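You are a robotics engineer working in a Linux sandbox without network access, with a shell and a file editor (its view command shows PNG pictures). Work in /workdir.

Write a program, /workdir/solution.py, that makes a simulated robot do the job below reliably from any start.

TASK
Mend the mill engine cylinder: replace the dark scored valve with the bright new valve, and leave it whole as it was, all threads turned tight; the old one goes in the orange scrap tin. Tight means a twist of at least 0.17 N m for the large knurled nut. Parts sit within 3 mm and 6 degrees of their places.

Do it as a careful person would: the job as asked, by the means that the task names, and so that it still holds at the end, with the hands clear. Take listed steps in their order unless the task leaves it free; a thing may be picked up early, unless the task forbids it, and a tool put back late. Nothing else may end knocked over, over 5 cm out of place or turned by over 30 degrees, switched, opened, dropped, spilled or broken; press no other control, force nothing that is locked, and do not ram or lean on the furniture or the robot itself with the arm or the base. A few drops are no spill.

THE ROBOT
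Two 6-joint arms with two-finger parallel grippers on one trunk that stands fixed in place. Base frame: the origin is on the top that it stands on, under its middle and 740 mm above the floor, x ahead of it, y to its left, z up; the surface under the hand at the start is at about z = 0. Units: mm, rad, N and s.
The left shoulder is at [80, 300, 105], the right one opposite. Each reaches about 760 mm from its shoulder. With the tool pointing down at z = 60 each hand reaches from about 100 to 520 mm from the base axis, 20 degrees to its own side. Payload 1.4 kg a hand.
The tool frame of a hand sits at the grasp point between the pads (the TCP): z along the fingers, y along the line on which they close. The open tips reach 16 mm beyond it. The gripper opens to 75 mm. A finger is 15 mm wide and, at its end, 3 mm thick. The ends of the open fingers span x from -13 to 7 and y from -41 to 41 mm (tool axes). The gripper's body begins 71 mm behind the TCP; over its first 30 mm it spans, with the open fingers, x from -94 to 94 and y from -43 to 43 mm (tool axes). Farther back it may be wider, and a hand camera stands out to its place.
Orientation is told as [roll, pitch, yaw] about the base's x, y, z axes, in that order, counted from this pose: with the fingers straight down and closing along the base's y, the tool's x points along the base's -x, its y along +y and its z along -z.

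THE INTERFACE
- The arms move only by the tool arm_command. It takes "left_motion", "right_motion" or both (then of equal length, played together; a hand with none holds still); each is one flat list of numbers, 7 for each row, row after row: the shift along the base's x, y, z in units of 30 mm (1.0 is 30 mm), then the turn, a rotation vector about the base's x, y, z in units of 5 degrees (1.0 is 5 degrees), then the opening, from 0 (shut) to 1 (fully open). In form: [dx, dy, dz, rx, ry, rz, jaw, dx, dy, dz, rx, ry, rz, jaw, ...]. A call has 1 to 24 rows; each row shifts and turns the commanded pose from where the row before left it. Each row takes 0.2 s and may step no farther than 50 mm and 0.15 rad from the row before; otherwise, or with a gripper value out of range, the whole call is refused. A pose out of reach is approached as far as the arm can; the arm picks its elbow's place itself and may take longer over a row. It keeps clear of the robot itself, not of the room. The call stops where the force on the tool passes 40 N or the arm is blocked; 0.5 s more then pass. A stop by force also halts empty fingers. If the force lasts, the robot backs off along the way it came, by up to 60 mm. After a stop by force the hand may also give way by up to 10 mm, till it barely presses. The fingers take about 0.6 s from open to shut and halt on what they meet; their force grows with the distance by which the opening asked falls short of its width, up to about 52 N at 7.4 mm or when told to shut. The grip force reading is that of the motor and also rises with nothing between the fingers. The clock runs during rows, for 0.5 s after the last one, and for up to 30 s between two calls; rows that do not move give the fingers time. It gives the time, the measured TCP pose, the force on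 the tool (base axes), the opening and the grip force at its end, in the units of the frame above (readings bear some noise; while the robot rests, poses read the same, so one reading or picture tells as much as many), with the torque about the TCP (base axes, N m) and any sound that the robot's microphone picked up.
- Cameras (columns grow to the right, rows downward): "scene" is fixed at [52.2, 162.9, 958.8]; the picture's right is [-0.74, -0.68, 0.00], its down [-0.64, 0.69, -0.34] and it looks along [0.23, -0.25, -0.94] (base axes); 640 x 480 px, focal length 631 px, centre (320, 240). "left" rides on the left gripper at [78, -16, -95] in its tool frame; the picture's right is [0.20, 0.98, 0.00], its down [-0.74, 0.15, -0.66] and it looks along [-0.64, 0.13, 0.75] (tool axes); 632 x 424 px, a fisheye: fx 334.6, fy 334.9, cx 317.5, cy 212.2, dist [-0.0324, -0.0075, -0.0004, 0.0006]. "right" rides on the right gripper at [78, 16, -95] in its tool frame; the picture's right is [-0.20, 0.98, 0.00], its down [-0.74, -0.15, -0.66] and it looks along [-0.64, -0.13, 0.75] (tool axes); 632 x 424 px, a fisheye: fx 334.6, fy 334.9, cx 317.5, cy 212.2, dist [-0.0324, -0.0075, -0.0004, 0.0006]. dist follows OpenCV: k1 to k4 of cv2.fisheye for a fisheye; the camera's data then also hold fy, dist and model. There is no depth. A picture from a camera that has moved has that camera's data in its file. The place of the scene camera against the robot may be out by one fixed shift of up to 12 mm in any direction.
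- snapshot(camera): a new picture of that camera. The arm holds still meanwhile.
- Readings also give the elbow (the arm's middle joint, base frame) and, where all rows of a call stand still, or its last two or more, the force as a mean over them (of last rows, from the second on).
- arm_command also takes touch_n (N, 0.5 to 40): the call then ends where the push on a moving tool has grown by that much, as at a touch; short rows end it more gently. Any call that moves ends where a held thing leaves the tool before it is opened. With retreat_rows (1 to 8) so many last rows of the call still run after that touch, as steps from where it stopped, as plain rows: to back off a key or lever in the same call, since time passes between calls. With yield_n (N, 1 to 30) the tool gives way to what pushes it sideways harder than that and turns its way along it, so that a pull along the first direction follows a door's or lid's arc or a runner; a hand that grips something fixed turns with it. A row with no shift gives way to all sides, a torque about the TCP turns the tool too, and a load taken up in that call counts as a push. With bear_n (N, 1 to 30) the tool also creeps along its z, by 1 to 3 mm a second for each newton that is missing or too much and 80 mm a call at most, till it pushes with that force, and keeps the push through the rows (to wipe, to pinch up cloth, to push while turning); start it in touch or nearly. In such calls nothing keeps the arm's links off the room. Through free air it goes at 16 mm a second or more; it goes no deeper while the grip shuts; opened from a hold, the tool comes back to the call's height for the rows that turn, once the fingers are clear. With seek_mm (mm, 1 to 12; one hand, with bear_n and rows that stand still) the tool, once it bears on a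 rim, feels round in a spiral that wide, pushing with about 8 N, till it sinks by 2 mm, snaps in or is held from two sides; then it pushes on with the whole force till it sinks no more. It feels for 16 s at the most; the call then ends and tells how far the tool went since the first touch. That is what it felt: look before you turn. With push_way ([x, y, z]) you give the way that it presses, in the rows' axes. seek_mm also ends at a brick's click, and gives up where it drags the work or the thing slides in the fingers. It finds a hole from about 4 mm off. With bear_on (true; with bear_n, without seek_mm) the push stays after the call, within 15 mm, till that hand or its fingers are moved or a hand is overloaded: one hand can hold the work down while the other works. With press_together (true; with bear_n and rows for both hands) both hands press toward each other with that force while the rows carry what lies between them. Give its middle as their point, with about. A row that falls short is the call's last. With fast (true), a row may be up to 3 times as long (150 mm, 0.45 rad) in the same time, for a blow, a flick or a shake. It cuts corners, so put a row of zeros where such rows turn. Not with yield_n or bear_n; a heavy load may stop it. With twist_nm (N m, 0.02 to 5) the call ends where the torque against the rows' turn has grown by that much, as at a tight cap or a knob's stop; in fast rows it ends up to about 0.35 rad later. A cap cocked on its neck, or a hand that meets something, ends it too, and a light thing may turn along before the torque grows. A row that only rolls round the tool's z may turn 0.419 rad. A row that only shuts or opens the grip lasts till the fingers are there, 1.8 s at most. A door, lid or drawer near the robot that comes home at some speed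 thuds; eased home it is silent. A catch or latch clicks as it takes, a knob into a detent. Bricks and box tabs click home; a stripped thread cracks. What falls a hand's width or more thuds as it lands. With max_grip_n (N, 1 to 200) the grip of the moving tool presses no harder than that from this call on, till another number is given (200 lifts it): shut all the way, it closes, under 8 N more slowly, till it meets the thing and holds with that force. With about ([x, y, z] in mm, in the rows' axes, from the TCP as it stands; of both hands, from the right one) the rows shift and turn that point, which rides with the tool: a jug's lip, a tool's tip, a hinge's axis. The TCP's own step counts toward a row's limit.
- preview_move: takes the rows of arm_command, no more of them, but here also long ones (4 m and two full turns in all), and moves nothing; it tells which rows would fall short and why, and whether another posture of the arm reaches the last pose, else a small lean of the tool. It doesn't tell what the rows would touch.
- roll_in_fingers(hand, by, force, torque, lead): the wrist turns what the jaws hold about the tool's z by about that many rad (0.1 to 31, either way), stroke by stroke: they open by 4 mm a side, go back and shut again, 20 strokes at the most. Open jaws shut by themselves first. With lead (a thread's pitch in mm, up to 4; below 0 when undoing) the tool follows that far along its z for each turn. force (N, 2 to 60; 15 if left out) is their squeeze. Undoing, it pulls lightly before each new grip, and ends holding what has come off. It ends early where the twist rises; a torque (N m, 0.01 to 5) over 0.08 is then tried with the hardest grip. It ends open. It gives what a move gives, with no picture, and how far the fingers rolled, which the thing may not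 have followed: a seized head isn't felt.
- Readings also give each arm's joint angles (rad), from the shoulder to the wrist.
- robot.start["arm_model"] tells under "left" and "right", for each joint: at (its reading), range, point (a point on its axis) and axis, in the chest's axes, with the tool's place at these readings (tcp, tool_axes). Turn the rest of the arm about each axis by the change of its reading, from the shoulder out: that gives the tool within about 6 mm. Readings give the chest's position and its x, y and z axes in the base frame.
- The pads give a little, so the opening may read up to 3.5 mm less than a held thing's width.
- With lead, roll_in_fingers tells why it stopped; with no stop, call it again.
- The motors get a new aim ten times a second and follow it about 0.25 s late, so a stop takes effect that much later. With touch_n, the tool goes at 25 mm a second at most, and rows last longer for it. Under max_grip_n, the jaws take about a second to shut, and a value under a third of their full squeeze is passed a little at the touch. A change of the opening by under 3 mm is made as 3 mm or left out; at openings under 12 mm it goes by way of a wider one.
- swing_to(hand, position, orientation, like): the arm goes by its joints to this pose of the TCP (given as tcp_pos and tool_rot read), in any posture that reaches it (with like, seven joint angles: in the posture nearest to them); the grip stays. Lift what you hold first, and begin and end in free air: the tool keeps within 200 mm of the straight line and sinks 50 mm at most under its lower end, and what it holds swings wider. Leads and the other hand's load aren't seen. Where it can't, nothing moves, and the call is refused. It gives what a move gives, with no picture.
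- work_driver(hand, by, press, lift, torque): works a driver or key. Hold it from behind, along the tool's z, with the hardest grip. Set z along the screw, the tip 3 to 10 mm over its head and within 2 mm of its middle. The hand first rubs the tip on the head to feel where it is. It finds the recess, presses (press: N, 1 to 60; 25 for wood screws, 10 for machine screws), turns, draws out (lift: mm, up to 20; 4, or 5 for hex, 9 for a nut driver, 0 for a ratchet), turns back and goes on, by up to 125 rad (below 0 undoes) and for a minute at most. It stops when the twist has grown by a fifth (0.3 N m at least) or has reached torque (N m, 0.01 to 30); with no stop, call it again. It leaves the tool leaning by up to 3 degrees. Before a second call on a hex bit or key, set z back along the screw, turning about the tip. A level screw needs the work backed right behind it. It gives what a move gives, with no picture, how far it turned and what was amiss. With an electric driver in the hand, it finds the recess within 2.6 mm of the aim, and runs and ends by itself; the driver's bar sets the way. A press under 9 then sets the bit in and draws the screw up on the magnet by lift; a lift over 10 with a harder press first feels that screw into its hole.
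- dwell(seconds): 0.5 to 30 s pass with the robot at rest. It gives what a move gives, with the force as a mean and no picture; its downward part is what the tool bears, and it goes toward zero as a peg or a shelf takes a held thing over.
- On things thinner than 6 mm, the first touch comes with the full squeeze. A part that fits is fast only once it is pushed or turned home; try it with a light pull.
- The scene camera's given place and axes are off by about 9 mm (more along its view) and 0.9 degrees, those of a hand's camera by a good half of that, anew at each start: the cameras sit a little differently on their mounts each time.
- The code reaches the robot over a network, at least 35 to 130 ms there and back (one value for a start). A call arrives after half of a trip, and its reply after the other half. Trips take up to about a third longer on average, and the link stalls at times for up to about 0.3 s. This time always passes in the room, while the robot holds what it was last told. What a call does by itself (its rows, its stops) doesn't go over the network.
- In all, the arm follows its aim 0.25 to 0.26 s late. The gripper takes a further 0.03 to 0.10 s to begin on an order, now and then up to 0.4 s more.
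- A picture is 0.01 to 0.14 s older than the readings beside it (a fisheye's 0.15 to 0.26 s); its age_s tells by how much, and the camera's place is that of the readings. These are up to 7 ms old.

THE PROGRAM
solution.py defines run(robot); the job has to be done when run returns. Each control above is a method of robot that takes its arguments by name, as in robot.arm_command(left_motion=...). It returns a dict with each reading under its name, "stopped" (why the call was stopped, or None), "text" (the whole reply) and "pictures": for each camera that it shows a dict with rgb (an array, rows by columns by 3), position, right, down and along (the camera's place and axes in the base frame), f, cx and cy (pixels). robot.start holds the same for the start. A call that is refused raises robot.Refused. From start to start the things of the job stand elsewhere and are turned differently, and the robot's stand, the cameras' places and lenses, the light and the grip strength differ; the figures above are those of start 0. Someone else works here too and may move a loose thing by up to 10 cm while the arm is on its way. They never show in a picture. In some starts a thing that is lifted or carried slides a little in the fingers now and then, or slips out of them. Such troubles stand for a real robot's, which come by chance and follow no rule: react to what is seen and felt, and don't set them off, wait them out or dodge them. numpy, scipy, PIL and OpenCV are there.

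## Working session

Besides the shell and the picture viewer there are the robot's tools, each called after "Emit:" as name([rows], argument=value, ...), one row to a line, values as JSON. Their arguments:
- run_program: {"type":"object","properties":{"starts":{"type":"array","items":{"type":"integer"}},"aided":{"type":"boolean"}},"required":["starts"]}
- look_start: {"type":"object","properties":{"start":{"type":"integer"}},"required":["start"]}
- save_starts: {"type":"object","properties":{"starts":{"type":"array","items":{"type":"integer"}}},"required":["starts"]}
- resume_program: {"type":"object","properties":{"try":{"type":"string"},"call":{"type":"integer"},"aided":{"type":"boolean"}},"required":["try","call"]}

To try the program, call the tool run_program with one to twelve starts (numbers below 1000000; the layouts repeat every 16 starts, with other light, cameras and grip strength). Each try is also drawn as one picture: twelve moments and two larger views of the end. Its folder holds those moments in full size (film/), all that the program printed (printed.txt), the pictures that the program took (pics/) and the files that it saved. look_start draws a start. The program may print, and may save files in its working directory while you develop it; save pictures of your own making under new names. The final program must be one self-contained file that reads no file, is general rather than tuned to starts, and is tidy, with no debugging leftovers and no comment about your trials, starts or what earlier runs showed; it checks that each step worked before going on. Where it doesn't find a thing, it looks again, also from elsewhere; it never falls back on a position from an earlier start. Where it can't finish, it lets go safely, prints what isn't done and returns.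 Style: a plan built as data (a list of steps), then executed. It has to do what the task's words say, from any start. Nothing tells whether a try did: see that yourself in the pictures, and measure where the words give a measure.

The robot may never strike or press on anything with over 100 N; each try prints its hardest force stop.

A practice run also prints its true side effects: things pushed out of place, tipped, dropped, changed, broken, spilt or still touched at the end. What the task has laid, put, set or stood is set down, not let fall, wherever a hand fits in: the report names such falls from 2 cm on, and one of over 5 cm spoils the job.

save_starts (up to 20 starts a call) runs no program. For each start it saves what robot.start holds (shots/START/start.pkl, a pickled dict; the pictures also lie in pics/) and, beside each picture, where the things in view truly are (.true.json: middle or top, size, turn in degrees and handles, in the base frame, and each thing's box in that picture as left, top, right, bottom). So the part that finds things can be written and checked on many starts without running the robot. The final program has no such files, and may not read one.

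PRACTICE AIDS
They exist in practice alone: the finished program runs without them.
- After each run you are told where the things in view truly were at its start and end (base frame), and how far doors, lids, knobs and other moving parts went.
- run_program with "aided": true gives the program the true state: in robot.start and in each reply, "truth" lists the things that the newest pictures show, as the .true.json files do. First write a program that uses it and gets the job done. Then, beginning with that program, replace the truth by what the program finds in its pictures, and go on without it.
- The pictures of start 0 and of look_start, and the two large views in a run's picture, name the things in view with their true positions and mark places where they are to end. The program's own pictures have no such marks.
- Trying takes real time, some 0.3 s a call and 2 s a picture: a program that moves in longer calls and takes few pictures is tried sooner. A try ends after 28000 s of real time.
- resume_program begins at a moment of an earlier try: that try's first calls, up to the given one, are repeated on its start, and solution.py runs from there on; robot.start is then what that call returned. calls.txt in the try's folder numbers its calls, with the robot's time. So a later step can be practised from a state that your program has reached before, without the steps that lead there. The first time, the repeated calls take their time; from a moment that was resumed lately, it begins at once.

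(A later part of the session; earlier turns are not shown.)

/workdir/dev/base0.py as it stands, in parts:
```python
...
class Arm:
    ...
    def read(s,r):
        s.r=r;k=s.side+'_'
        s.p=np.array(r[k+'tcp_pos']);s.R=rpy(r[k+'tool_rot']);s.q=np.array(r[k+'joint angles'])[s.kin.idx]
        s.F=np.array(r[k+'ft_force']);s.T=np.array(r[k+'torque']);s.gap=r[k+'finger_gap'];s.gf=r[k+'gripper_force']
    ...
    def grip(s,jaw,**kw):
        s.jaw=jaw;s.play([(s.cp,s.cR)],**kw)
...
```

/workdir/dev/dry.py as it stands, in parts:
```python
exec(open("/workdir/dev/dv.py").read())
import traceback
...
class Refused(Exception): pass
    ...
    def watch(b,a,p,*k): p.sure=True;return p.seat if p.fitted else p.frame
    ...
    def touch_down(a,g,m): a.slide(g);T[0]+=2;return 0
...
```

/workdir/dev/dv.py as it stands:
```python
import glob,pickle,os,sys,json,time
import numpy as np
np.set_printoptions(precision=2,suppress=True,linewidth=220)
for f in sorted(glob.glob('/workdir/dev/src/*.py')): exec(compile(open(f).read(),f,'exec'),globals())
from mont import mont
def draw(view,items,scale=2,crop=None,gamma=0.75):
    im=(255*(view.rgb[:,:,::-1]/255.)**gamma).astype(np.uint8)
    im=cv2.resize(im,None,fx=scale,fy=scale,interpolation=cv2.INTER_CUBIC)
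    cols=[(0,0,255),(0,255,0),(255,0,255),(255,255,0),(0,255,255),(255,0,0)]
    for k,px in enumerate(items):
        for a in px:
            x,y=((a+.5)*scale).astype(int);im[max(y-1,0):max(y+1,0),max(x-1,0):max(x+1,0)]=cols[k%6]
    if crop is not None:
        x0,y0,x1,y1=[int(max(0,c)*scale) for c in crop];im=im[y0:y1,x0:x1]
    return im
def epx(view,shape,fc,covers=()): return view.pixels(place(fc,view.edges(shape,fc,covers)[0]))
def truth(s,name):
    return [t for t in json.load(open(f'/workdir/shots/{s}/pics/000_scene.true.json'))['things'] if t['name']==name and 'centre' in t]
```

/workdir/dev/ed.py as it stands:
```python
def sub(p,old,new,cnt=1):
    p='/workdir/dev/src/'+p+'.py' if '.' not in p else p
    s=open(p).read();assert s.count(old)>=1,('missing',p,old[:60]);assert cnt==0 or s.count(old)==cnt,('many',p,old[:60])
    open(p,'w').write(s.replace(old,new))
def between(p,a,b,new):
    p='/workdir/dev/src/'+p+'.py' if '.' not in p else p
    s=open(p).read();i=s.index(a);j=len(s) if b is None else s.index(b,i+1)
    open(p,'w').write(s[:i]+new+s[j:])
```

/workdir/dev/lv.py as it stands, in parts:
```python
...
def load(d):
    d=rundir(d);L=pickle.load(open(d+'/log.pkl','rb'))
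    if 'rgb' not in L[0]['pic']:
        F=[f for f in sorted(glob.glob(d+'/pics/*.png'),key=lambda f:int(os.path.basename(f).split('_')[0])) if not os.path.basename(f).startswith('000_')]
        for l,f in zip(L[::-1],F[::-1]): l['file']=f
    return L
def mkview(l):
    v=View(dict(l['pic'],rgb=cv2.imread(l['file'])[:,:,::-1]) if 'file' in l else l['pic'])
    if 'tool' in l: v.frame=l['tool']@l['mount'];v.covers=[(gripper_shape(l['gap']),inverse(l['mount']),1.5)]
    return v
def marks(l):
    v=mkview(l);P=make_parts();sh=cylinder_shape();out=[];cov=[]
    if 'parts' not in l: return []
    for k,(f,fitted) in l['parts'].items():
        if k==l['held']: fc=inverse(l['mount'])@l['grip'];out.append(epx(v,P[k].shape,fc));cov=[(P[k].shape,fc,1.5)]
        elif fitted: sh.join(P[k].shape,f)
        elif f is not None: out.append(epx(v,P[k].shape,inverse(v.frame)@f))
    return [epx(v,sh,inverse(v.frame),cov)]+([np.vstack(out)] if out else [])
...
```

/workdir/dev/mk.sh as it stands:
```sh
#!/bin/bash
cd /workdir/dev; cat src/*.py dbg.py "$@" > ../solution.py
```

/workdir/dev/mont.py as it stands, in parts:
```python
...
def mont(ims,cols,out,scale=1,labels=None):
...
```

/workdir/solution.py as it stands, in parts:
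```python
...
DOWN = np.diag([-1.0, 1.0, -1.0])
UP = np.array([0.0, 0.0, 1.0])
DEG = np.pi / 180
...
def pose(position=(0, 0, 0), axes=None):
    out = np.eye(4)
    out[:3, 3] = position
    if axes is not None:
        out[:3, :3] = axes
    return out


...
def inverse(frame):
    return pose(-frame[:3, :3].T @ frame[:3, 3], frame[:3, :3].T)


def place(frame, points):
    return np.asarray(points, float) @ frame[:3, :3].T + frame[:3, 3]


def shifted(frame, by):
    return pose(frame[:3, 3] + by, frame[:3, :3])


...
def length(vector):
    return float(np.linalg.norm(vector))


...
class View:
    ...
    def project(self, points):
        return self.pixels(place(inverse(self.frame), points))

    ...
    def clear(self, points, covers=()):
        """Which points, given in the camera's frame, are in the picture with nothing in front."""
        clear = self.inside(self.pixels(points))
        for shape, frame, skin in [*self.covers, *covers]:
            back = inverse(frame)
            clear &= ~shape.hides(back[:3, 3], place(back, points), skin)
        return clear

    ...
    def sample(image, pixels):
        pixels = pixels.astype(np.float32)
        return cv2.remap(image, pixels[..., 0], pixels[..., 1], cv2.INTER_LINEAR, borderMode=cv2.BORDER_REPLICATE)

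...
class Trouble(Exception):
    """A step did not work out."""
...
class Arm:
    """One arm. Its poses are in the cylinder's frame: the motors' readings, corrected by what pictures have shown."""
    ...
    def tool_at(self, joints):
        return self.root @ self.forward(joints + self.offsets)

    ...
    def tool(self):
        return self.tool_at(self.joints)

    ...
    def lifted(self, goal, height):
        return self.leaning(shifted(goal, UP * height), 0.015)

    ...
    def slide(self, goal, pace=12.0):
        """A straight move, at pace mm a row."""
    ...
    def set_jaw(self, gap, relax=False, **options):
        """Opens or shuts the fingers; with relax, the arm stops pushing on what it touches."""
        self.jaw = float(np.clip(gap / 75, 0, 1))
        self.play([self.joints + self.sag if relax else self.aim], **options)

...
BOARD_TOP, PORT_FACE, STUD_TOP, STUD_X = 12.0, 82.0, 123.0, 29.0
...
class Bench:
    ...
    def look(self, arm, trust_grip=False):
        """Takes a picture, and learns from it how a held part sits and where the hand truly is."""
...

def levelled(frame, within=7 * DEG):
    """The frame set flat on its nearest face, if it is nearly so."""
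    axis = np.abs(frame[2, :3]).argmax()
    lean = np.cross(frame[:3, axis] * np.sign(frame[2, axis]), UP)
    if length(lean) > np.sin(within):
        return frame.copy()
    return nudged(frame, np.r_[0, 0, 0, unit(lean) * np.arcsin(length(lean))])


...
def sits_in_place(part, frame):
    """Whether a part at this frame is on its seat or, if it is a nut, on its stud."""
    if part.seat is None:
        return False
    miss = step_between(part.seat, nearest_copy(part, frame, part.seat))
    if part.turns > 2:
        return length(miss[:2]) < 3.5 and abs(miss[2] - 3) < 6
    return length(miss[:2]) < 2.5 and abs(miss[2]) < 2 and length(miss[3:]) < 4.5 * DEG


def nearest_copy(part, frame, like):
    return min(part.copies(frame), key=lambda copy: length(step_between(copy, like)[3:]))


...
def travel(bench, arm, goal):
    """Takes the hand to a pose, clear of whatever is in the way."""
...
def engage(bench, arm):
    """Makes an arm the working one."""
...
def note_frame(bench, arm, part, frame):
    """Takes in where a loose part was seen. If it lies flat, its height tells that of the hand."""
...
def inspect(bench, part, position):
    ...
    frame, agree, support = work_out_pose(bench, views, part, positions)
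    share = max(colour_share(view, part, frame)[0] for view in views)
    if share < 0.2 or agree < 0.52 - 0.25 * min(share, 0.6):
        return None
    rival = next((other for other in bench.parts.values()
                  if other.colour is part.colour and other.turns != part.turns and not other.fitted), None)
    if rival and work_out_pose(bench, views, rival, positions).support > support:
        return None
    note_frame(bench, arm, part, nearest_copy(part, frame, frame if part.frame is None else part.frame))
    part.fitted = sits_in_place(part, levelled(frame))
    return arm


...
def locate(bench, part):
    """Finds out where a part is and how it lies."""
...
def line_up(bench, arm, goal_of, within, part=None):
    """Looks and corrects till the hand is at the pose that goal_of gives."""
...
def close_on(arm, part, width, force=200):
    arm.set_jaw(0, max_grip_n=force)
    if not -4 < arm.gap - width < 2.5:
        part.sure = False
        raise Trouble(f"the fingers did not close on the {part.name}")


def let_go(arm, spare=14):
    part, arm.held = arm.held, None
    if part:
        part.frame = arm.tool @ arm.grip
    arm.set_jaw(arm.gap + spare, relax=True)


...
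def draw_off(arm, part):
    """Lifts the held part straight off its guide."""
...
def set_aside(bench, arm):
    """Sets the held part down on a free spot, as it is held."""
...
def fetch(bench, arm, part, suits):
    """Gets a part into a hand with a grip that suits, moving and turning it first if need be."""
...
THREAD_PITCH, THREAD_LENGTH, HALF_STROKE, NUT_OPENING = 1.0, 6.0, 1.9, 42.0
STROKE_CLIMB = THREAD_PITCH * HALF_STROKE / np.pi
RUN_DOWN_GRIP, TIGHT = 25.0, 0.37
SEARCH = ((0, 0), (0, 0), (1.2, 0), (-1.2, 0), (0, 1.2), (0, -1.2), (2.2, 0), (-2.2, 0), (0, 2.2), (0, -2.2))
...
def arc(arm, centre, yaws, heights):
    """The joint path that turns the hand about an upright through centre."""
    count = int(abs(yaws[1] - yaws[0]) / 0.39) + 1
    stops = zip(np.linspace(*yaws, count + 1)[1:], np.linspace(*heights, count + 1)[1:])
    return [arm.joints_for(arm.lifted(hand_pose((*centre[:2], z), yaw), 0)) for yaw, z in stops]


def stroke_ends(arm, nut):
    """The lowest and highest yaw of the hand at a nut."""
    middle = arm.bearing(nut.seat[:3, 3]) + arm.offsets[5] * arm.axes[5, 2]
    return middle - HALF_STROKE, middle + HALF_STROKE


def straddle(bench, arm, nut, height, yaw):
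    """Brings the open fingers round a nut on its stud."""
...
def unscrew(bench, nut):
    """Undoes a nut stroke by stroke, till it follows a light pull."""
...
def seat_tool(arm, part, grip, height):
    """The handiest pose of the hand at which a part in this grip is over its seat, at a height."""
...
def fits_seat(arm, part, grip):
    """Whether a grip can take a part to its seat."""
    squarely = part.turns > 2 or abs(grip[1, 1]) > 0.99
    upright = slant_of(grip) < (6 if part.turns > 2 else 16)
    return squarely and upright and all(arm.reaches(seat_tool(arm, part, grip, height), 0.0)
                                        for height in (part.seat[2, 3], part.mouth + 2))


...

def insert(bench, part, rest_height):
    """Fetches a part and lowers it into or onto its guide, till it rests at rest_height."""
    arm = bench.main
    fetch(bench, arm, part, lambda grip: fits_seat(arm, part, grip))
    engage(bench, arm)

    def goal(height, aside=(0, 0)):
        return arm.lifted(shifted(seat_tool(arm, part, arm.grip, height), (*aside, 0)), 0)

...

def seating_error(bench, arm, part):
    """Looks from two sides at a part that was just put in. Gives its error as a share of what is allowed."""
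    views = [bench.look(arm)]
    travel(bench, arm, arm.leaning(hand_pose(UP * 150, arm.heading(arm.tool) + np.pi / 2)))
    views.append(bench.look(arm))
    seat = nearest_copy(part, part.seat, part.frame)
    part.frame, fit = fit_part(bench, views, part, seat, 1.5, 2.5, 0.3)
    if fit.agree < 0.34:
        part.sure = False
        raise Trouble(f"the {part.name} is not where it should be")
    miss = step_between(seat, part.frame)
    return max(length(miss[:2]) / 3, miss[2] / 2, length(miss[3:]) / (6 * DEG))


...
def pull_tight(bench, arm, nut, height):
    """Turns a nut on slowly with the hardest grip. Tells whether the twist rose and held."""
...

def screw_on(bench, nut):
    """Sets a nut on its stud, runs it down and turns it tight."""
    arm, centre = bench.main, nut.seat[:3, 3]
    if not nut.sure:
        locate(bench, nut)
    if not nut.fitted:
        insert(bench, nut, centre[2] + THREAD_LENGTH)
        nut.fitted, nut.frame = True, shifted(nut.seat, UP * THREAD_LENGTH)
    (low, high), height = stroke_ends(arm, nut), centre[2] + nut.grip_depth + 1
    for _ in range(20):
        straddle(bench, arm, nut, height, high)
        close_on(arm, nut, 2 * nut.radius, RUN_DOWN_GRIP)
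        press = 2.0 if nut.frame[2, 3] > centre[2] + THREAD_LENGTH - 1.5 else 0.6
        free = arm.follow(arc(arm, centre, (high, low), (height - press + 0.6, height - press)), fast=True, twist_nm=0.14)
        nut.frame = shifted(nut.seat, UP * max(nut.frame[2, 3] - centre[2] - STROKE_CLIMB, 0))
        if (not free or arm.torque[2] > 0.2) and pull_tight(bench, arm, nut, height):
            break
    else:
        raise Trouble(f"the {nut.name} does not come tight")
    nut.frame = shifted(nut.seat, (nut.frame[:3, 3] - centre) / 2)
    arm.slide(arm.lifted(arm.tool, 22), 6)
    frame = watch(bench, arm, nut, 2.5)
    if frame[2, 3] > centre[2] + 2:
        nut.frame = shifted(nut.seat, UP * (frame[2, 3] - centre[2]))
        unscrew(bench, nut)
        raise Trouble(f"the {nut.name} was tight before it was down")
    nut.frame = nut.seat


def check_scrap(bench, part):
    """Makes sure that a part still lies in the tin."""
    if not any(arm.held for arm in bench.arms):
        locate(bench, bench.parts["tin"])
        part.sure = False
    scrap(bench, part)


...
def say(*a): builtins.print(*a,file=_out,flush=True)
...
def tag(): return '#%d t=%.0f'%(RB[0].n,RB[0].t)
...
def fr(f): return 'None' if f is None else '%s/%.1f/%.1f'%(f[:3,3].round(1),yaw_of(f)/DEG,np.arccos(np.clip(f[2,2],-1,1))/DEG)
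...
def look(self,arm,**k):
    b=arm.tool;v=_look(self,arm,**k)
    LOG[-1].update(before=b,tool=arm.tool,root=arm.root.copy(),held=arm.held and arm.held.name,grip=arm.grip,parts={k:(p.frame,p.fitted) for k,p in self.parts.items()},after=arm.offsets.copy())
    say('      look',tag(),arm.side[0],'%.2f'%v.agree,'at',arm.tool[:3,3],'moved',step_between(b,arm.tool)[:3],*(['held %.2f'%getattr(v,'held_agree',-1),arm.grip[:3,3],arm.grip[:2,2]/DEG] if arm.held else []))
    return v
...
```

```bash
cd /workdir/dev; for f in ../runs/014*/log.txt; do grep -B2 "^  insert" $f | grep touch_down | awk '{printf "%s ",$4}'; echo; done; cat > /tmp/e.py <<'E'
import sys;sys.path.insert(0,'/workdir/dev')
from ed import *
sub('75_find','''def levelled(''','''def right_side_up(views, frame):
    """The frame of a nut that lies on a face, turned over if need be: its underside has a boss, its top is plain."""
    frame = frame @ pose(axes=DOWN) if frame[2, 2] < 0 else frame
    radius, angle = np.meshgrid(np.arange(5.5, 10.6, 0.5), np.arange(0, 360, 10) * DEG)
    spokes = place(frame, np.stack([radius * np.cos(angle), radius * np.sin(angle), np.full_like(angle, 6.5)], -1))
    for view in views:
        grey = view.sample(view.grey, view.project(spokes))
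        ridges = np.abs(grey[:, 4:] + grey[:, :-4] - 2 * grey[:, 2:-2]).max(axis=1)
        if np.percentile(ridges * view.clear(place(inverse(view.frame), spokes[:, -1])), 80) > 0.11:
            return frame @ pose(axes=DOWN)
    return frame


def levelled(''')
sub('75_find','return length(miss[:2]) < 3.5 and abs(miss[2] - 3) < 6','return length(miss[:2]) < 3.5 and abs(miss[2] - 3) < 6 and frame[2, 2] > 0.9')
sub('85_handling','''    note_frame(bench, arm, part, nearest_copy(''','''    if part.turns > 2 and abs(frame[2, 2]) > 0.75:
        frame = right_side_up(views, frame)
    note_frame(bench, arm, part, nearest_copy(''')
between('90_job','def insert(','def seating_error(','''def ease_in(bench, arm, part, rest_height):
    """Lowers the held part into or onto its guide, feeling for the way in. Tells whether it rests at rest_height."""
    def goal(height, aside=(0, 0)):
        return arm.lifted(shifted(seat_tool(arm, part, arm.grip, height), (*aside, 0)), 0)

    def height():
        return (arm.tool @ arm.grip)[2, 3]

    for aside in SEARCH:
        arm.slide(goal(part.mouth + 2, aside), 4)
        line_up(bench, arm, lambda: goal(part.mouth + 2, aside), 0.5)
        entry = max(part.mouth - 6, rest_height)
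        touch_down(arm, goal(entry, aside), 2)
        bench.look(arm, trust_grip=True)
        if height() < (part.mouth + entry) / 2:
            break
    else:
        return False
    while height() > rest_height + 8:
        before = height()
        arm.slide(goal(max(before - 12, rest_height + 4)), 3)
        if before - height() < 1.5:
            break
    return abs(touch_down(arm, goal(rest_height), 6)) < 4


def insert(bench, part, rest_height):
    """Fetches a part and lets go of it in or on its guide."""
    arm = bench.main
    fetch(bench, arm, part, lambda grip: fits_seat(arm, part, grip))
    engage(bench, arm)
    travel(bench, arm, arm.lifted(seat_tool(arm, part, arm.grip, max(part.mouth + 14, STUD_TOP + 18)), 0))
    bench.look(arm)
    if not fits_seat(arm, part, arm.grip):
        raise Trouble(f"the {part.name} has slid in the fingers")
    if not ease_in(bench, arm, part, rest_height):
        draw_off(arm, part)
        start_afresh(bench, arm, "does not go in")
    let_go(arm, 17)


def start_afresh(bench, arm, mishap):
    """Sets the held part down, so that the next try begins with a new look and a new grip."""
    part = arm.held
    set_aside(bench, arm)
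    part.sure = False
    raise Trouble(f"the {part.name} {mishap}")


''')
between('90_job','def screw_on(','def check_scrap(','''def run_down(bench, arm, nut):
    """Turns a nut on stroke by stroke with a light grip, then tight. Tells whether it came tight."""
    centre, (low, high) = nut.seat[:3, 3], stroke_ends(arm, nut)
    height = centre[2] + nut.grip_depth + 1
    for _ in range(20):
        straddle(bench, arm, nut, height, high)
        close_on(arm, nut, 2 * nut.radius, RUN_DOWN_GRIP)
        press = 2.0 if nut.frame[2, 3] > centre[2] + THREAD_LENGTH - 1.5 else 0.6
        path = arc(arm, centre, (high, low), (height - press + 0.6, height - press))
        free = arm.follow(path, fast=True, twist_nm=0.14)
        nut.frame = shifted(nut.seat, UP * max(nut.frame[2, 3] - centre[2] - STROKE_CLIMB, 0))
        if (not free or arm.torque[2] > 0.2) and pull_tight(bench, arm, nut, height):
            return True
    arm.set_jaw(NUT_OPENING, relax=True)
    return False


def screw_on(bench, nut):
    """Sets a nut on its stud, runs it down and turns it tight."""
    arm, centre = bench.main, nut.seat[:3, 3]
    if not nut.sure:
        locate(bench, nut)
    if not nut.fitted:
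        insert(bench, nut, centre[2] + THREAD_LENGTH)
        nut.fitted, nut.frame = True, shifted(nut.seat, UP * THREAD_LENGTH)
    tight = run_down(bench, arm, nut)
    nut.frame = shifted(nut.seat, (nut.frame[:3, 3] - centre) / 2)
    arm.slide(arm.lifted(arm.tool, 22), 6)
    over = watch(bench, arm, nut, 2.5)[2, 3] - centre[2]
    if over > 2 or not tight:
        nut.frame = shifted(nut.seat, UP * over)
        unscrew(bench, nut)
        start_afresh(bench, arm, "does not come down tight")
    nut.frame = nut.seat


''')
E
python /tmp/e.py; cat > monkey.py <<'E'

TMAX=2300
MK=dict(rng=None,left=5,last=-1)
_follow2=Arm.follow
def follow(self,path,**o):
    by=[f.name for f in traceback.extract_stack(limit=5)]
    if MK['rng'] is None: MK['rng']=np.random.default_rng(int(np.abs(self.robot.start['pictures']['scene']['position']).sum()*1000))
    g=MK['rng']
    if self.held and MK['left'] and 'travel' in by and len(path)>3 and g.random()<0.33 and MK['last']!=len(STATES):
        zs=[(self.tool_at(j)@self.grip)[:3,3] for j in path];w=np.array([(1 if z[2]<150 else .1)*(2 if length(z[:2])<90 else 1) for z in zs])
        k=g.choice(len(path),p=w/w.sum());MK['left']-=1;MK['last']=len(STATES)
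        _follow2(self,path[:k+1]);say('MONKEY',tag(),self.held.name,fr(self.tool@self.grip))
        self.set_jaw(self.gap+7);self.set_jaw(0)
    return _follow2(self,path,**o)
Arm.follow=follow
E
OMP_NUM_THREADS=1 python dry.py 0 5 7 9 11 15 | cut -c1-330; ./mk.sh monkey.py; python -c "import ast;ast.parse(open('/workdir/solution.py').read())"
```

```text
0.4 -0.9 -0.3 0.2 0.1 
0.7 -1.0 -0.2 0.4 -0.7 
0.2 -0.9 0.1 -0.2 -0.4 
1.2 -1.1 0.3 -0.7 -0.8 
-1.2 -1.2 0.5 -0.4 -1.1 

0 OK 645s cpu 14 rea>l[-120, 0] fro>l[-120, 60] pla>l[-210, 20] che>l[-60, 120] see tin l old>l[200, 75]/26 see new r new>r[150, -40] see new l see tin l see old r
5 OK 634s cpu 12 rea>l[-120, 0] fro>l[-120, 60] pla>l[-210, 0] che>l[-190, 120] see tin l old>l[200, 75]/20 see new l grasp new/25+2 new>l[-30, -140]/40 see new l see tin l see old l
7 OK 658s cpu 13 rea>l[-120, 0] fro>l[-120, 60] pla>l[-210, 0] che>l[-190, 120] see tin l old>l[200, 75]/20 see new l grasp new/40+0 new>l[-30, -140]/30 see new l grasp new/40+0 new>l[-30, -140]/30 see new l see tin l see old l
9 OK 601s cpu 8 rea>l[-120, 0] fro>l[-120, 60] pla>l[-210, 0] che>l[-190, 120] see tin l old>l[153, 67]/9 see new l grasp new/32+0 see tin l see old l
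11 OK 632s cpu 11 rea>l[-60, 100] fro>l[-120, 20] pla>l[-150, 120] che>l[20, 120] see tin l old>l[200, 75]/17 see new l grasp new/5+0 new>l[-240, 70]/5 see new l see tin l see old l
15 OK 601s cpu 10 rea>l[0, 100] fro>l[-60, 100] pla>l[-160, 30] che>l[-210, 120] see tin l old>l[200, 75] see new l see tin l see old l
```

Emit:
run_program(starts=[80,81,83,84,85,87,89,90,91,93,94,95], aided=true)

```text
start 80: the program ran to its end; ended at 598 s after 445 calls; force stops 0; side effects: none; picture: runs/018_start80/film.png
truly, at the start (base frame, mm): bright new valve middle [236.0, -209.0, 21.0], turned 66.0 degrees; blue valve chest middle [240.0, 25.0, 92.0], turned -90.0 degrees; bright chest plate middle [240.0, 25.0, 107.0], turned -90.0 degrees; large knurled nut middle [240.0, 54.0, 118.0], turned -90.0 degrees; large knurled nut middle [240.0, -4.0, 118.0], turned -90.0 degrees; orange scrap tin top [315.0, -175.0, 16.0], turned -90.0 degrees; orange scrap tin middle [315.0, -175.0, 23.0], turned -90.0 degrees; yellow duster middle [279.0, 506.0, 13.0], its own corners [[166.0, 430.0, 1.0], [383.0, 436.0, 1.0], [379.0, 591.0, 1.0], [178.0, 590.0, 1.0]], 40% lying open; valve leaflet middle [565.0, 66.0, 133.0], turned -85.0 degrees; valve repair board middle [295.0, 25.0, 6.0], turned -90.0 degrees; blue mill cylinder middle [240.0, 25.0, 68.0], turned -90.0 degrees
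truly, at the end (base frame, mm): bright new valve middle [240.0, 26.0, 91.0], turned -91.0 degrees; blue valve chest middle [240.0, 25.0, 92.0], turned -90.0 degrees; bright chest plate middle [278.0, 116.0, 29.0], turned -37.0 degrees; large knurled nut middle [235.0, 143.0, 19.0], turned -5.0 degrees; large knurled nut middle [299.0, 198.0, 19.0], turned 129.0 degrees; dark scored valve middle [319.0, -178.0, 25.0], turned -62.0 degrees; orange scrap tin top [315.0, -175.0, 16.0], turned -90.0 degrees; orange scrap tin middle [315.0, -175.0, 23.0], turned -90.0 degrees; yellow duster middle [279.0, 506.0, 13.0], its own corners [[166.0, 430.0, 1.0], [383.0, 436.0, 1.0], [379.0, 591.0, 1.0], [178.0, 590.0, 1.0]], 40% lying open; blue mill cylinder middle [240.0, 25.0, 68.0], turned -90.0 degrees
take_off: the rear nut slipped out of the fingers
take_off: the plate slipped out of the fingers
take_off: the chest slipped out of the fingers
put_back: neither hand can take the plate
put_back: neither hand can take the plate
put_back: neither hand can take the plate
put_back: neither hand can take the plate
put_back: neither hand can take the plate
put_back: neither hand can take the plate
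put_back: neither hand can take the plate
put_back: neither hand can take the plate
Not done: put the plate back; screw the rear nut on tight; screw the front nut on tight; see that the old valve is in the tin

start 81: the program ran to its end; ended at 906 s after 833 calls; force stops 0; side effects: none; picture: runs/018_start81/film.png
truly, at the start (base frame, mm): bright new valve middle [191.0, -72.0, 21.0], turned -36.0 degrees; blue valve chest middle [240.0, 125.0, 92.0], turned -90.0 degrees; bright chest plate middle [240.0, 125.0, 107.0], turned -90.0 degrees; large knurled nut middle [240.0, 154.0, 118.0], turned -90.0 degrees; large knurled nut middle [240.0, 96.0, 118.0], turned -90.0 degrees; orange scrap tin top [315.0, -75.0, 16.0], turned -90.0 degrees; valve repair board middle [295.0, 125.0, 6.0], turned -90.0 degrees; valve leaflet middle [556.0, 118.0, 133.0], turned -88.0 degrees; blue mill cylinder middle [240.0, 125.0, 68.0], turned -90.0 degrees; orange scrap tin middle [315.0, -75.0, 23.0], turned -90.0 degrees; yellow duster middle [279.0, 606.0, 13.0], its own corners [[166.0, 530.0, 1.0], [383.0, 536.0, 1.0], [379.0, 691.0, 1.0], [178.0, 690.0, 1.0]], 40% lying open
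truly, at the end (base frame, mm): bright new valve middle [240.0, 125.0, 91.0], turned -91.0 degrees; blue valve chest middle [240.0, 125.0, 92.0], turned -90.0 degrees; bright chest plate middle [363.0, 184.0, 17.0], turned -34.0 degrees; large knurled nut middle [337.0, 150.0, 19.0], turned 174.0 degrees; large knurled nut middle [261.0, 243.0, 19.0], turned -145.0 degrees; blue mill cylinder middle [240.0, 125.0, 68.0], turned -90.0 degrees; valve repair board middle [295.0, 125.0, 6.0], turned -90.0 degrees; orange scrap tin middle [315.0, -75.0, 23.0], turned -90.0 degrees
take_off: the rear nut slipped out of the fingers
take_off: the front nut slipped out of the fingers
take_off: the plate slipped out of the fingers
put_back: the new valve slipped out of the fingers
put_back: the new valve does not go in
put_back: the new valve slipped out of the fingers
put_back: the new valve does not go in
put_back: the chest is not where it should be
put_back: the plate slipped out of the fingers
put_back: neither hand can take the plate
put_back: neither hand can take the plate
put_back: neither hand can take the plate
put_back: neither hand can take the plate
put_back: neither hand can take the plate
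put_back: neither hand can take the plate
put_back: neither hand can take the plate
Not done: put the plate back; screw the rear nut on tight; screw the front nut on tight; see that the old valve is in the tin

start 83: the program ran to its end; ended at 397 s after 287 calls; force stops 0; side effects: lv worn was dropped, not set down; picture: runs/018_start83/film.png
truly, at the start (base frame, mm): bright new valve middle [204.0, 56.0, 9.0], turned -177.0 degrees; blue valve chest middle [290.0, 75.0, 92.0], turned -90.0 degrees; bright chest plate middle [290.0, 75.0, 107.0], turned -90.0 degrees; large knurled nut middle [290.0, 104.0, 118.0], turned -90.0 degrees; large knurled nut middle [290.0, 46.0, 118.0], turned -90.0 degrees; orange scrap tin top [365.0, -125.0, 16.0], turned -90.0 degrees; orange scrap tin middle [365.0, -125.0, 23.0], turned -90.0 degrees; valve repair board middle [345.0, 75.0, 6.0], turned -90.0 degrees; blue mill cylinder middle [290.0, 75.0, 68.0], turned -90.0 degrees; yellow duster middle [329.0, 556.0, 13.0], its own corners [[216.0, 480.0, 1.0], [433.0, 486.0, 1.0], [429.0, 641.0, 1.0], [228.0, 640.0, 1.0]], 40% lying open; valve leaflet middle [619.0, 103.0, 133.0], turned -89.0 degrees
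truly, at the end (base frame, mm): bright new valve middle [204.0, 56.0, 9.0], turned -177.0 degrees; blue valve chest middle [289.0, 284.0, 22.0], turned -42.0 degrees; bright chest plate middle [388.0, 171.0, 17.0], turned 28.0 degrees; dark scored valve middle [312.0, 7.0, 39.0], turned -134.0 degrees; orange scrap tin top [365.0, -125.0, 16.0], turned -90.0 degrees; orange scrap tin middle [365.0, -125.0, 23.0], turned -90.0 degrees; blue mill cylinder middle [290.0, 75.0, 68.0], turned -90.0 degrees; valve repair board middle [345.0, 75.0, 6.0], turned -90.0 degrees
take_off: the front nut slipped out of the fingers
take_off: the plate slipped out of the fingers
scrap: the old valve slipped out of the fingers
scrap: neither hand can take the old valve
scrap: neither hand can take the old valve
scrap: neither hand can take the old valve
scrap: neither hand can take the old valve
scrap: neither hand can take the old valve
scrap: neither hand can take the old valve
scrap: neither hand can take the old valve
Not done: lay the old valve in the tin; seat the new valve; put the chest back; put the plate back; screw the rear nut on tight; screw the front nut on tight; see that the old valve is in the tin

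start 84: the program ran to its end; ended at 1211 s after 985 calls; force stops 0; side effects: none; picture: runs/018_start84/film.png
truly, at the start (base frame, mm): bright new valve middle [187.0, -82.0, 9.0], turned -33.0 degrees; blue valve chest middle [290.0, 75.0, 92.0], turned -90.0 degrees; bright chest plate middle [290.0, 75.0, 107.0], turned -90.0 degrees; large knurled nut middle [290.0, 104.0, 118.0], turned -90.0 degrees; large knurled nut middle [290.0, 46.0, 118.0], turned -90.0 degrees; orange scrap tin top [361.0, -89.0, 16.0], turned -62.0 degrees; orange scrap tin middle [361.0, -89.0, 23.0], turned -62.0 degrees; valve repair board middle [345.0, 75.0, 6.0], turned -90.0 degrees; blue mill cylinder middle [290.0, 75.0, 68.0], turned -90.0 degrees; valve leaflet middle [621.0, 149.0, 133.0], turned -91.0 degrees; yellow duster middle [329.0, 556.0, 13.0], its own corners [[216.0, 480.0, 1.0], [433.0, 486.0, 1.0], [429.0, 641.0, 1.0], [228.0, 640.0, 1.0]], 40% lying open
truly, at the end (base frame, mm): blue valve chest middle [290.0, 75.0, 92.0], turned -90.0 degrees; bright chest plate middle [290.0, 75.0, 107.0], turned -91.0 degrees; large knurled nut middle [290.0, 104.0, 118.0], turned -103.0 degrees; large knurled nut middle [290.0, 46.0, 118.0], turned -127.0 degrees; dark scored valve middle [366.0, -96.0, 27.0], turned 126.0 degrees; orange scrap tin top [365.0, -93.0, 16.0], turned -65.0 degrees; blue mill cylinder middle [290.0, 75.0, 68.0], turned -90.0 degrees; orange scrap tin middle [365.0, -93.0, 23.0], turned -65.0 degrees; valve repair board middle [345.0, 75.0, 6.0], turned -90.0 degrees; yellow duster middle [329.0, 556.0, 13.0], its own corners [[216.0, 480.0, 1.0], [433.0, 486.0, 1.0], [429.0, 641.0, 1.0], [228.0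, 640.0, 1.0]], 40% lying open
take_off: the front nut slipped out of the fingers
scrap: the old valve slipped out of the fingers
put_back: the new valve slipped out of the fingers
put_back: the chest slipped out of the fingers
The cylinder is mended.

start 85: the program ran to its end; ended at 916 s after 709 calls; force stops 0; side effects: none; picture: runs/018_start85/film.png
truly, at the start (base frame, mm): bright new valve middle [197.0, -118.0, 11.0], turned 110.0 degrees; blue valve chest middle [290.0, 75.0, 92.0], turned -90.0 degrees; bright chest plate middle [290.0, 75.0, 107.0], turned -90.0 degrees; large knurled nut middle [290.0, 104.0, 118.0], turned -90.0 degrees; large knurled nut middle [290.0, 46.0, 118.0], turned -90.0 degrees; orange scrap tin top [365.0, -125.0, 16.0], turned -90.0 degrees; orange scrap tin middle [365.0, -125.0, 23.0], turned -90.0 degrees; valve repair board middle [345.0, 75.0, 6.0], turned -90.0 degrees; blue mill cylinder middle [290.0, 75.0, 68.0], turned -90.0 degrees; yellow duster middle [329.0, 556.0, 13.0], its own corners [[216.0, 480.0, 1.0], [433.0, 486.0, 1.0], [429.0, 641.0, 1.0], [228.0, 640.0, 1.0]], 40% lying open; valve leaflet middle [613.0, 42.0, 133.0], turned -94.0 degrees
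truly, at the end (base frame, mm): bright new valve middle [290.0, 74.0, 91.0], turned 90.0 degrees; blue valve chest middle [290.0, 75.0, 92.0], turned -90.0 degrees; bright chest plate middle [328.0, 203.0, 17.0], turned -73.0 degrees; large knurled nut middle [288.0, 192.0, 19.0], turned -154.0 degrees; large knurled nut middle [390.0, 205.0, 19.0], turned -170.0 degrees; blue mill cylinder middle [290.0, 75.0, 68.0], turned -90.0 degrees; orange scrap tin middle [365.0, -125.0, 23.0], turned -90.0 degrees; valve repair board middle [345.0, 75.0, 6.0], turned -90.0 degrees
take_off: the rear nut slipped out of the fingers
take_off: the chest slipped out of the fingers
scrap: the old valve slipped out of the fingers
put_back: the new valve slipped out of the fingers
put_back: the new valve does not go in
put_back: the plate slipped out of the fingers
put_back: neither hand can take the plate
put_back: neither hand can take the plate
put_back: neither hand can take the plate
put_back: neither hand can take the plate
put_back: neither hand can take the plate
put_back: neither hand can take the plate
put_back: neither hand can take the plate
Not done: put the plate back; screw the rear nut on tight; screw the front nut on tight; see that the old valve is in the tin

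start 87: the program ran to its end; ended at 1070 s after 854 calls; force stops 0; side effects: none; picture: runs/018_start87/film.png
truly, at the start (base frame, mm): bright new valve middle [181.0, -44.0, 9.0], turned 11.0 degrees; blue valve chest middle [290.0, 75.0, 92.0], turned -90.0 degrees; bright chest plate middle [290.0, 75.0, 107.0], turned -90.0 degrees; large knurled nut middle [290.0, 104.0, 118.0], turned -90.0 degrees; large knurled nut middle [290.0, 46.0, 118.0], turned -90.0 degrees; orange scrap tin top [365.0, -125.0, 16.0], turned -90.0 degrees; orange scrap tin middle [365.0, -125.0, 23.0], turned -90.0 degrees; valve repair board middle [345.0, 75.0, 6.0], turned -90.0 degrees; blue mill cylinder middle [290.0, 75.0, 68.0], turned -90.0 degrees; yellow duster middle [329.0, 556.0, 13.0], its own corners [[216.0, 480.0, 1.0], [433.0, 486.0, 1.0], [429.0, 641.0, 1.0], [228.0, 640.0, 1.0]], 40% lying open; valve leaflet middle [615.0, 51.0, 133.0], turned -86.0 degrees
truly, at the end (base frame, mm): blue valve chest middle [290.0, 75.0, 92.0], turned -90.0 degrees; bright chest plate middle [290.0, 75.0, 107.0], turned -90.0 degrees; dark scored valve middle [369.0, -131.0, 25.0], turned -53.0 degrees; orange scrap tin top [365.0, -125.0, 16.0], turned -90.0 degrees; blue mill cylinder middle [290.0, 75.0, 68.0], turned -90.0 degrees; orange scrap tin middle [365.0, -125.0, 23.0], turned -90.0 degrees; valve repair board middle [345.0, 75.0, 6.0], turned -90.0 degrees; yellow duster middle [329.0, 556.0, 13.0], its own corners [[216.0, 480.0, 1.0], [433.0, 486.0, 1.0], [429.0, 641.0, 1.0], [228.0, 640.0, 1.0]], 40% lying open
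take_off: the plate slipped out of the fingers
put_back: the new valve slipped out of the fingers
screw_on: the rear nut slipped out of the fingers
The cylinder is mended.

start 89: the program ran to its end; ended at 1803 s after 1122 calls; force stops 0; side effects: none; picture: runs/018_start89/film.png
truly, at the start (base frame, mm): bright new valve middle [208.0, -19.0, 15.0], turned -138.0 degrees; blue valve chest middle [290.0, 75.0, 92.0], turned -90.0 degrees; bright chest plate middle [290.0, 75.0, 107.0], turned -90.0 degrees; large knurled nut middle [290.0, 104.0, 118.0], turned -90.0 degrees; large knurled nut middle [290.0, 46.0, 118.0], turned -90.0 degrees; orange scrap tin top [357.0, -78.0, 16.0], turned 170.0 degrees; orange scrap tin middle [357.0, -78.0, 23.0], turned 170.0 degrees; valve repair board middle [345.0, 75.0, 6.0], turned -90.0 degrees; blue mill cylinder middle [290.0, 75.0, 68.0], turned -90.0 degrees; yellow duster middle [329.0, 556.0, 13.0], its own corners [[216.0, 480.0, 1.0], [433.0, 486.0, 1.0], [429.0, 641.0, 1.0], [228.0, 640.0, 1.0]], 40% lying open; valve leaflet middle [617.0, 80.0, 133.0], turned -91.0 degrees
truly, at the end (base frame, mm): bright new valve middle [356.0, 179.0, 21.0], turned -69.0 degrees; blue valve chest middle [394.0, 232.0, 22.0], turned -53.0 degrees; bright chest plate middle [310.0, 237.0, 17.0], turned -56.0 degrees; large knurled nut middle [289.0, 195.0, 19.0], turned -153.0 degrees; large knurled nut middle [379.0, 124.0, 19.0], turned -179.0 degrees; dark scored valve middle [361.0, -78.0, 25.0], turned -53.0 degrees; orange scrap tin top [357.0, -78.0, 16.0], turned 170.0 degrees; blue mill cylinder middle [291.0, 75.0, 68.0], turned -91.0 degrees; orange scrap tin middle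 [357.0, -78.0, 23.0], turned 170.0 degrees; valve repair board middle [345.0, 75.0, 6.0], turned -90.0 degrees; yellow duster middle [329.0, 556.0, 13.0], its own corners [[216.0, 480.0, 1.0], [433.0, 486.0, 1.0], [429.0, 641.0, 1.0], [228.0, 640.0, 1.0]], 40% lying open
take_off: the front nut slipped out of the fingers
take_off: the plate slipped out of the fingers
take_off: the chest slipped out of the fingers
scrap: the old valve slipped out of the fingers
scrap: the left hand is held up
put_back: the new valve slipped out of the fingers
put_back: the new valve is nowhere to be seen
put_back: the new valve is nowhere to be seen
put_back: the new valve is nowhere to be seen
put_back: the new valve is nowhere to be seen
put_back: the new valve is nowhere to be seen
put_back: the new valve is nowhere to be seen
put_back: the new valve is nowhere to be seen
Not done: seat the new valve; put the chest back; put the plate back; screw the rear nut on tight; screw the front nut on tight; see that the old valve is in the tin

start 90: the program ran to its end; ended at 974 s after 875 calls; force stops 0; side effects: none; picture: runs/018_start90/film.png
truly, at the start (base frame, mm): bright new valve middle [243.0, 16.0, 21.0], turned 50.0 degrees; blue valve chest middle [290.0, 125.0, 92.0], turned -90.0 degrees; bright chest plate middle [290.0, 125.0, 107.0], turned -90.0 degrees; large knurled nut middle [290.0, 154.0, 118.0], turned -90.0 degrees; large knurled nut middle [290.0, 96.0, 118.0], turned -90.0 degrees; orange scrap tin top [365.0, -75.0, 16.0], turned -90.0 degrees; valve repair board middle [345.0, 125.0, 6.0], turned -90.0 degrees; blue mill cylinder middle [290.0, 125.0, 68.0], turned -90.0 degrees; valve leaflet middle [611.0, 170.0, 133.0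], turned -95.0 degrees; orange scrap tin middle [365.0, -75.0, 23.0], turned -90.0 degrees; yellow duster middle [329.0, 606.0, 13.0], its own corners [[216.0, 530.0, 1.0], [433.0, 536.0, 1.0], [429.0, 691.0, 1.0], [228.0, 690.0, 1.0]], 40% lying open
truly, at the end (base frame, mm): blue valve chest middle [290.0, 125.0, 92.0], turned -90.0 degrees; bright chest plate middle [290.0, 125.0, 107.0], turned -90.0 degrees; large knurled nut middle [290.0, 154.0, 118.0], turned -102.0 degrees; large knurled nut middle [290.0, 96.0, 118.0], turned -136.0 degrees; dark scored valve middle [366.0, -77.0, 25.0], turned -51.0 degrees; orange scrap tin top [365.0, -75.0, 16.0], turned -90.0 degrees; blue mill cylinder middle [290.0, 125.0, 68.0], turned -90.0 degrees; valve repair board middle [345.0, 125.0, 6.0], turned -90.0 degrees; orange scrap tin middle [365.0, -75.0, 23.0], turned -90.0 degrees
take_off: the front nut slipped out of the fingers
screw_on: the rear nut is not where it should be
The cylinder is mended.

start 91: the program ran to its end; ended at 980 s after 824 calls; force stops 0; side effects: none; picture: runs/018_start91/film.png
truly, at the start (base frame, mm): bright new valve middle [130.0, -130.0, 21.0], turned -99.0 degrees; blue valve chest middle [190.0, 25.0, 92.0], turned -90.0 degrees; bright chest plate middle [190.0, 25.0, 107.0], turned -90.0 degrees; large knurled nut middle [190.0, 54.0, 118.0], turned -90.0 degrees; large knurled nut middle [190.0, -4.0, 118.0], turned -90.0 degrees; orange scrap tin top [265.0, -175.0, 16.0], turned -90.0 degrees; orange scrap tin middle [265.0, -175.0, 23.0], turned -90.0 degrees; valve leaflet middle [512.0, 64.0, 133.0], turned -87.0 degrees; yellow duster middle [229.0, 506.0, 13.0], its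 own corners [[116.0, 430.0, 1.0], [333.0, 436.0, 1.0], [329.0, 591.0, 1.0], [128.0, 590.0, 1.0]], 40% lying open; valve repair board middle [245.0, 25.0, 6.0], turned -90.0 degrees; blue mill cylinder middle [190.0, 25.0, 68.0], turned -90.0 degrees
truly, at the end (base frame, mm): blue valve chest middle [190.0, 25.0, 92.0], turned -90.0 degrees; bright chest plate middle [190.0, 25.0, 107.0], turned -90.0 degrees; large knurled nut middle [190.0, 54.0, 118.0], turned -103.0 degrees; large knurled nut middle [190.0, -4.0, 118.0], turned -142.0 degrees; dark scored valve middle [252.0, -158.0, 27.0], turned -112.0 degrees; orange scrap tin top [265.0, -174.0, 16.0], turned -90.0 degrees; orange scrap tin middle [265.0, -174.0, 23.0], turned -90.0 degrees; yellow duster middle [229.0, 506.0, 13.0], its own corners [[116.0, 430.0, 1.0], [333.0, 436.0, 1.0], [329.0, 591.0, 1.0], [128.0, 590.0, 1.0]], 40% lying open; blue mill cylinder middle [190.0, 25.0, 68.0], turned -90.0 degrees
take_off: the plate slipped out of the fingers
scrap: the old valve slipped out of the fingers
put_back: the chest slipped out of the fingers
The cylinder is mended.

start 93: the program ran to its end; ended at 905 s after 744 calls; force stops 0; side effects: none; picture: runs/018_start93/film.png
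truly, at the start (base frame, mm): bright new valve middle [293.0, -31.0, 21.0], turned 78.0 degrees; blue valve chest middle [290.0, 75.0, 92.0], turned -90.0 degrees; bright chest plate middle [290.0, 75.0, 107.0], turned -90.0 degrees; large knurled nut middle [290.0, 104.0, 118.0], turned -90.0 degrees; large knurled nut middle [290.0, 46.0, 118.0], turned -90.0 degrees; orange scrap tin top [365.0, -125.0, 16.0], turned -90.0 degrees; orange scrap tin middle [365.0, -125.0, 23.0], turned -90.0 degrees; valve repair board middle [345.0, 75.0, 6.0], turned -90.0 degrees; blue mill cylinder middle [290.0, 75.0, 68.0], turned -90.0 degrees; yellow duster middle [329.0, 556.0, 13.0], its own corners [[216.0, 480.0, 1.0], [433.0, 486.0, 1.0], [429.0, 641.0, 1.0], [228.0, 640.0, 1.0]], 40% lying open; valve leaflet middle [621.0, 96.0, 133.0], turned -91.0 degrees
truly, at the end (base frame, mm): blue valve chest middle [290.0, 75.0, 92.0], turned -90.0 degrees; bright chest plate middle [290.0, 75.0, 107.0], turned -90.0 degrees; large knurled nut middle [290.0, 104.0, 118.0], turned 11.0 degrees; large knurled nut middle [290.0, 46.0, 118.0], turned -138.0 degrees; dark scored valve middle [366.0, -130.0, 25.0], turned -55.0 degrees; orange scrap tin top [365.0, -125.0, 16.0], turned -90.0 degrees; blue mill cylinder middle [290.0, 75.0, 68.0], turned -90.0 degrees; orange scrap tin middle [365.0, -125.0, 23.0], turned -90.0 degrees; valve repair board middle [345.0, 75.0, 6.0], turned -90.0 degrees; yellow duster middle [329.0, 556.0, 13.0], its own corners [[216.0, 480.0, 1.0], [433.0, 486.0, 1.0], [429.0, 641.0, 1.0], [228.0, 640.0, 1.0]], 40% lying open
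screw_on: the rear nut slipped out of the fingers
The cylinder is mended.

start 94: the program ran to its end; ended at 1481 s after 1354 calls; force stops 0; side effects: none; picture: runs/018_start94/film.png
truly, at the start (base frame, mm): bright new valve middle [228.0, -97.0, 21.0], turned 62.0 degrees; blue valve chest middle [290.0, 125.0, 92.0], turned -90.0 degrees; bright chest plate middle [290.0, 125.0, 107.0], turned -90.0 degrees; large knurled nut middle [290.0, 154.0, 118.0], turned -90.0 degrees; large knurled nut middle [290.0, 96.0, 118.0], turned -90.0 degrees; orange scrap tin top [356.0, -26.0, 16.0], turned -3.0 degrees; valve repair board middle [345.0, 125.0, 6.0], turned -90.0 degrees; blue mill cylinder middle [290.0, 125.0, 68.0], turned -90.0 degrees; valve leaflet middle [610.0, 139.0, 133.0], turned -88.0 degrees; orange scrap tin middle [356.0, -26.0, 23.0], turned -3.0 degrees; yellow duster middle [329.0, 606.0, 13.0], its own corners [[216.0, 530.0, 1.0], [433.0, 536.0, 1.0], [429.0, 691.0, 1.0], [228.0, 690.0, 1.0]], 40% lying open
truly, at the end (base frame, mm): blue valve chest middle [290.0, 125.0, 92.0], turned -90.0 degrees; bright chest plate middle [291.0, 125.0, 107.0], turned -90.0 degrees; large knurled nut middle [290.0, 154.0, 118.0], turned -7.0 degrees; large knurled nut middle [290.0, 96.0, 118.0], turned -108.0 degrees; dark scored valve middle [358.0, -29.0, 25.0], turned -46.0 degrees; orange scrap tin top [356.0, -26.0, 16.0], turned -3.0 degrees; blue mill cylinder middle [290.0, 125.0, 68.0], turned -90.0 degrees; valve repair board middle [345.0, 125.0, 6.0], turned -90.0 degrees
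take_off: the rear nut slipped out of the fingers
take_off: the left hand has no free way
take_off: the left hand has no free way
take_off: the left hand has no free way
take_off: the left hand has no free way
take_off: the chest slipped out of the fingers
put_back: the new valve does not go in
screw_on: the left hand was stopped on its way
screw_on: the left hand was stopped on its way
screw_on: the left hand was stopped on its way
screw_on: the rear nut slipped out of the fingers
screw_on: the left hand has no free way
screw_on: the left hand is held up
The cylinder is mended.

start 95: the program ran to its end; ended at 522 s after 363 calls; force stops 0; side effects: none; picture: runs/018_start95/film.png
truly, at the start (base frame, mm): blue valve chest middle [240.0, 175.0, 92.0], turned -90.0 degrees; bright chest plate middle [240.0, 175.0, 107.0], turned -90.0 degrees; large knurled nut middle [240.0, 204.0, 118.0], turned -90.0 degrees; large knurled nut middle [240.0, 146.0, 118.0], turned -90.0 degrees; valve leaflet middle [554.0, 300.0, 133.0], turned -88.0 degrees; valve repair board middle [295.0, 175.0, 6.0], turned -90.0 degrees; blue mill cylinder middle [240.0, 175.0, 68.0], turned -90.0 degrees; orange scrap tin middle [315.0, -25.0, 23.0], turned -90.0 degrees; yellow duster middle [279.0, 656.0, 13.0], its own corners [[166.0, 580.0, 1.0], [383.0, 586.0, 1.0], [379.0, 741.0, 1.0], [178.0, 740.0, 1.0]], 40% lying open
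truly, at the end (base frame, mm): bright new valve middle [240.0, 174.0, 91.0], turned -90.0 degrees; blue valve chest middle [310.0, 170.0, 37.0], turned -91.0 degrees; bright chest plate middle [258.0, 332.0, 17.0], turned -33.0 degrees; large knurled nut middle [339.0, 175.0, 19.0], turned 169.0 degrees; large knurled nut middle [339.0, 236.0, 19.0], turned -125.0 degrees; dark scored valve middle [319.0, -27.0, 25.0], turned -50.0 degrees; orange scrap tin top [315.0, -25.0, 16.0], turned -90.0 degrees; blue mill cylinder middle [240.0, 175.0, 68.0], turned -90.0 degrees; valve repair board middle [295.0, 175.0, 6.0], turned -90.0 degrees; valve leaflet middle [554.0, 300.0, 133.0], turned -88.0 degrees
take_off: the front nut slipped out of the fingers
take_off: the chest slipped out of the fingers
put_back: the new valve slipped out of the fingers
put_back: the new valve slipped out of the fingers
put_back: neither hand can take the chest
put_back: neither hand can take the chest
put_back: neither hand can take the chest
put_back: neither hand can take the chest
put_back: neither hand can take the chest
put_back: neither hand can take the chest
put_back: neither hand can take the chest
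put_back: neither hand can take the chest
Not done: put the chest back; put the plate back; screw the rear nut on tight; screw the front nut on tight; see that the old valve is in the tin
```

```bash
cd /workdir/dev; python - <<'E'
from lv import *
ims=[];lab=[]
for s in (80,81,83,85,89,95):
    L=load('018_start%d'%s);l=[l for l in L if 'parts' in l][-1];ims.append(draw(mkview(l),marks(l)[1:],1,(0,0,632,424)));lab.append('%d #%d'%(s,l['n']))
mont(ims,2,'/tmp/a.png',1,lab)
E
for s in 80 81 83 85 95; do echo == $s; grep "MONKEY\|^  inspect" ../runs/018_start$s/log.txt | tail -2 | cut -c1-200; tail -3 ../runs/018_start$s/log.txt | grep -o "TRUE.*" | tail -1; done
```

```text
== 80
  inspect #299 t=413 new valve [235.   -5.   20.5] right [234.7  -4.2  20.5]/-24.5/0.0 TRUE new[234,-4,21]/156/0
  inspect #323 t=466 new valve [158.2 -39.4  20.5] left [159.1 -38.9  20.5]/137.7/0.0 TRUE new[158,-40,21]/-43/0
TRUE new[-1,0,91]/-1/0 chest[0,0,92]/0/0 plate[-91,38,29]/53/17 nut[-118,-5,19]/85/180 nut[-173,59,19]/-141/0 old[203,79,25]/28/0 tin[200,75,23]/0/0 cyl[0,0,68]/0/0
== 81
MONKEY #824 t=886 plate [-60.7 122.2 125.3]/55.8/3.1
  inspect #832 t=897 plate [-60.4 121.9  17. ] left [-60.  123.9  17. ]/56.2/0.0 TRUE plate[-59,123,17]/56/180
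TRUE new[0,0,91]/-1/0 chest[0,0,92]/0/0 plate[-59,123,17]/56/180 nut[-25,97,19]/-96/0 nut[-118,21,19]/-55/0 cyl[0,0,68]/0/0 tin[200,75,23]/0/0
== 83
MONKEY #278 t=363 old valve [ 66.6  31.6 144.2]/11.5/14.3
  inspect #286 t=374 old valve [67.6 32.2 34.8] left [68.2 22.1 37.3]/-44.3/90.0 TRUE old[68,22,39]/-44/90
TRUE new[19,-86,9]/-87/0 plate[-96,98,17]/118/180 old[68,22,39]/-44/90 tin[200,75,23]/0/0 cyl[0,0,68]/0/0
== 85
  inspect #696 t=886 plate [-113.4   28.5   17. ] None [-113.4   28.5  115.5]/24.9/3.7 TRUE plate[-128,38,17]/17/0
  inspect #707 t=908 plate [-137.5   35.    17. ] left [-128.8   37.5   17. ]/17.1/0.0 TRUE plate[-128,38,17]/17/0
TRUE new[1,0,91]/-180/0 chest[0,0,92]/0/0 plate[-128,38,17]/17/0 nut[-117,-2,19]/-64/0 nut[-130,100,19]/-80/0 cyl[0,0,68]/0/0 tin[200,75,23]/0/0
== 95
  inspect #343 t=484 new valve [-0.4  0.3 90.5] left [ 3.  -0.1 93.2]/-1.4/12.4 TRUE new[3,0,92]/-1/11
  inspect #362 t=512 new valve [ 0.7 -0.7 90.5] left [ 0.4  0.5 90.5]/0.2/0.0 TRUE new[1,0,91]/0/0
TRUE new[1,0,91]/0/0 chest[5,70,37]/-1/176 plate[-157,18,17]/57/0 nut[0,99,19]/-101/0 nut[-61,99,19]/-35/0 old[202,79,25]/40/0 cyl[0,0,68]/0/0
```

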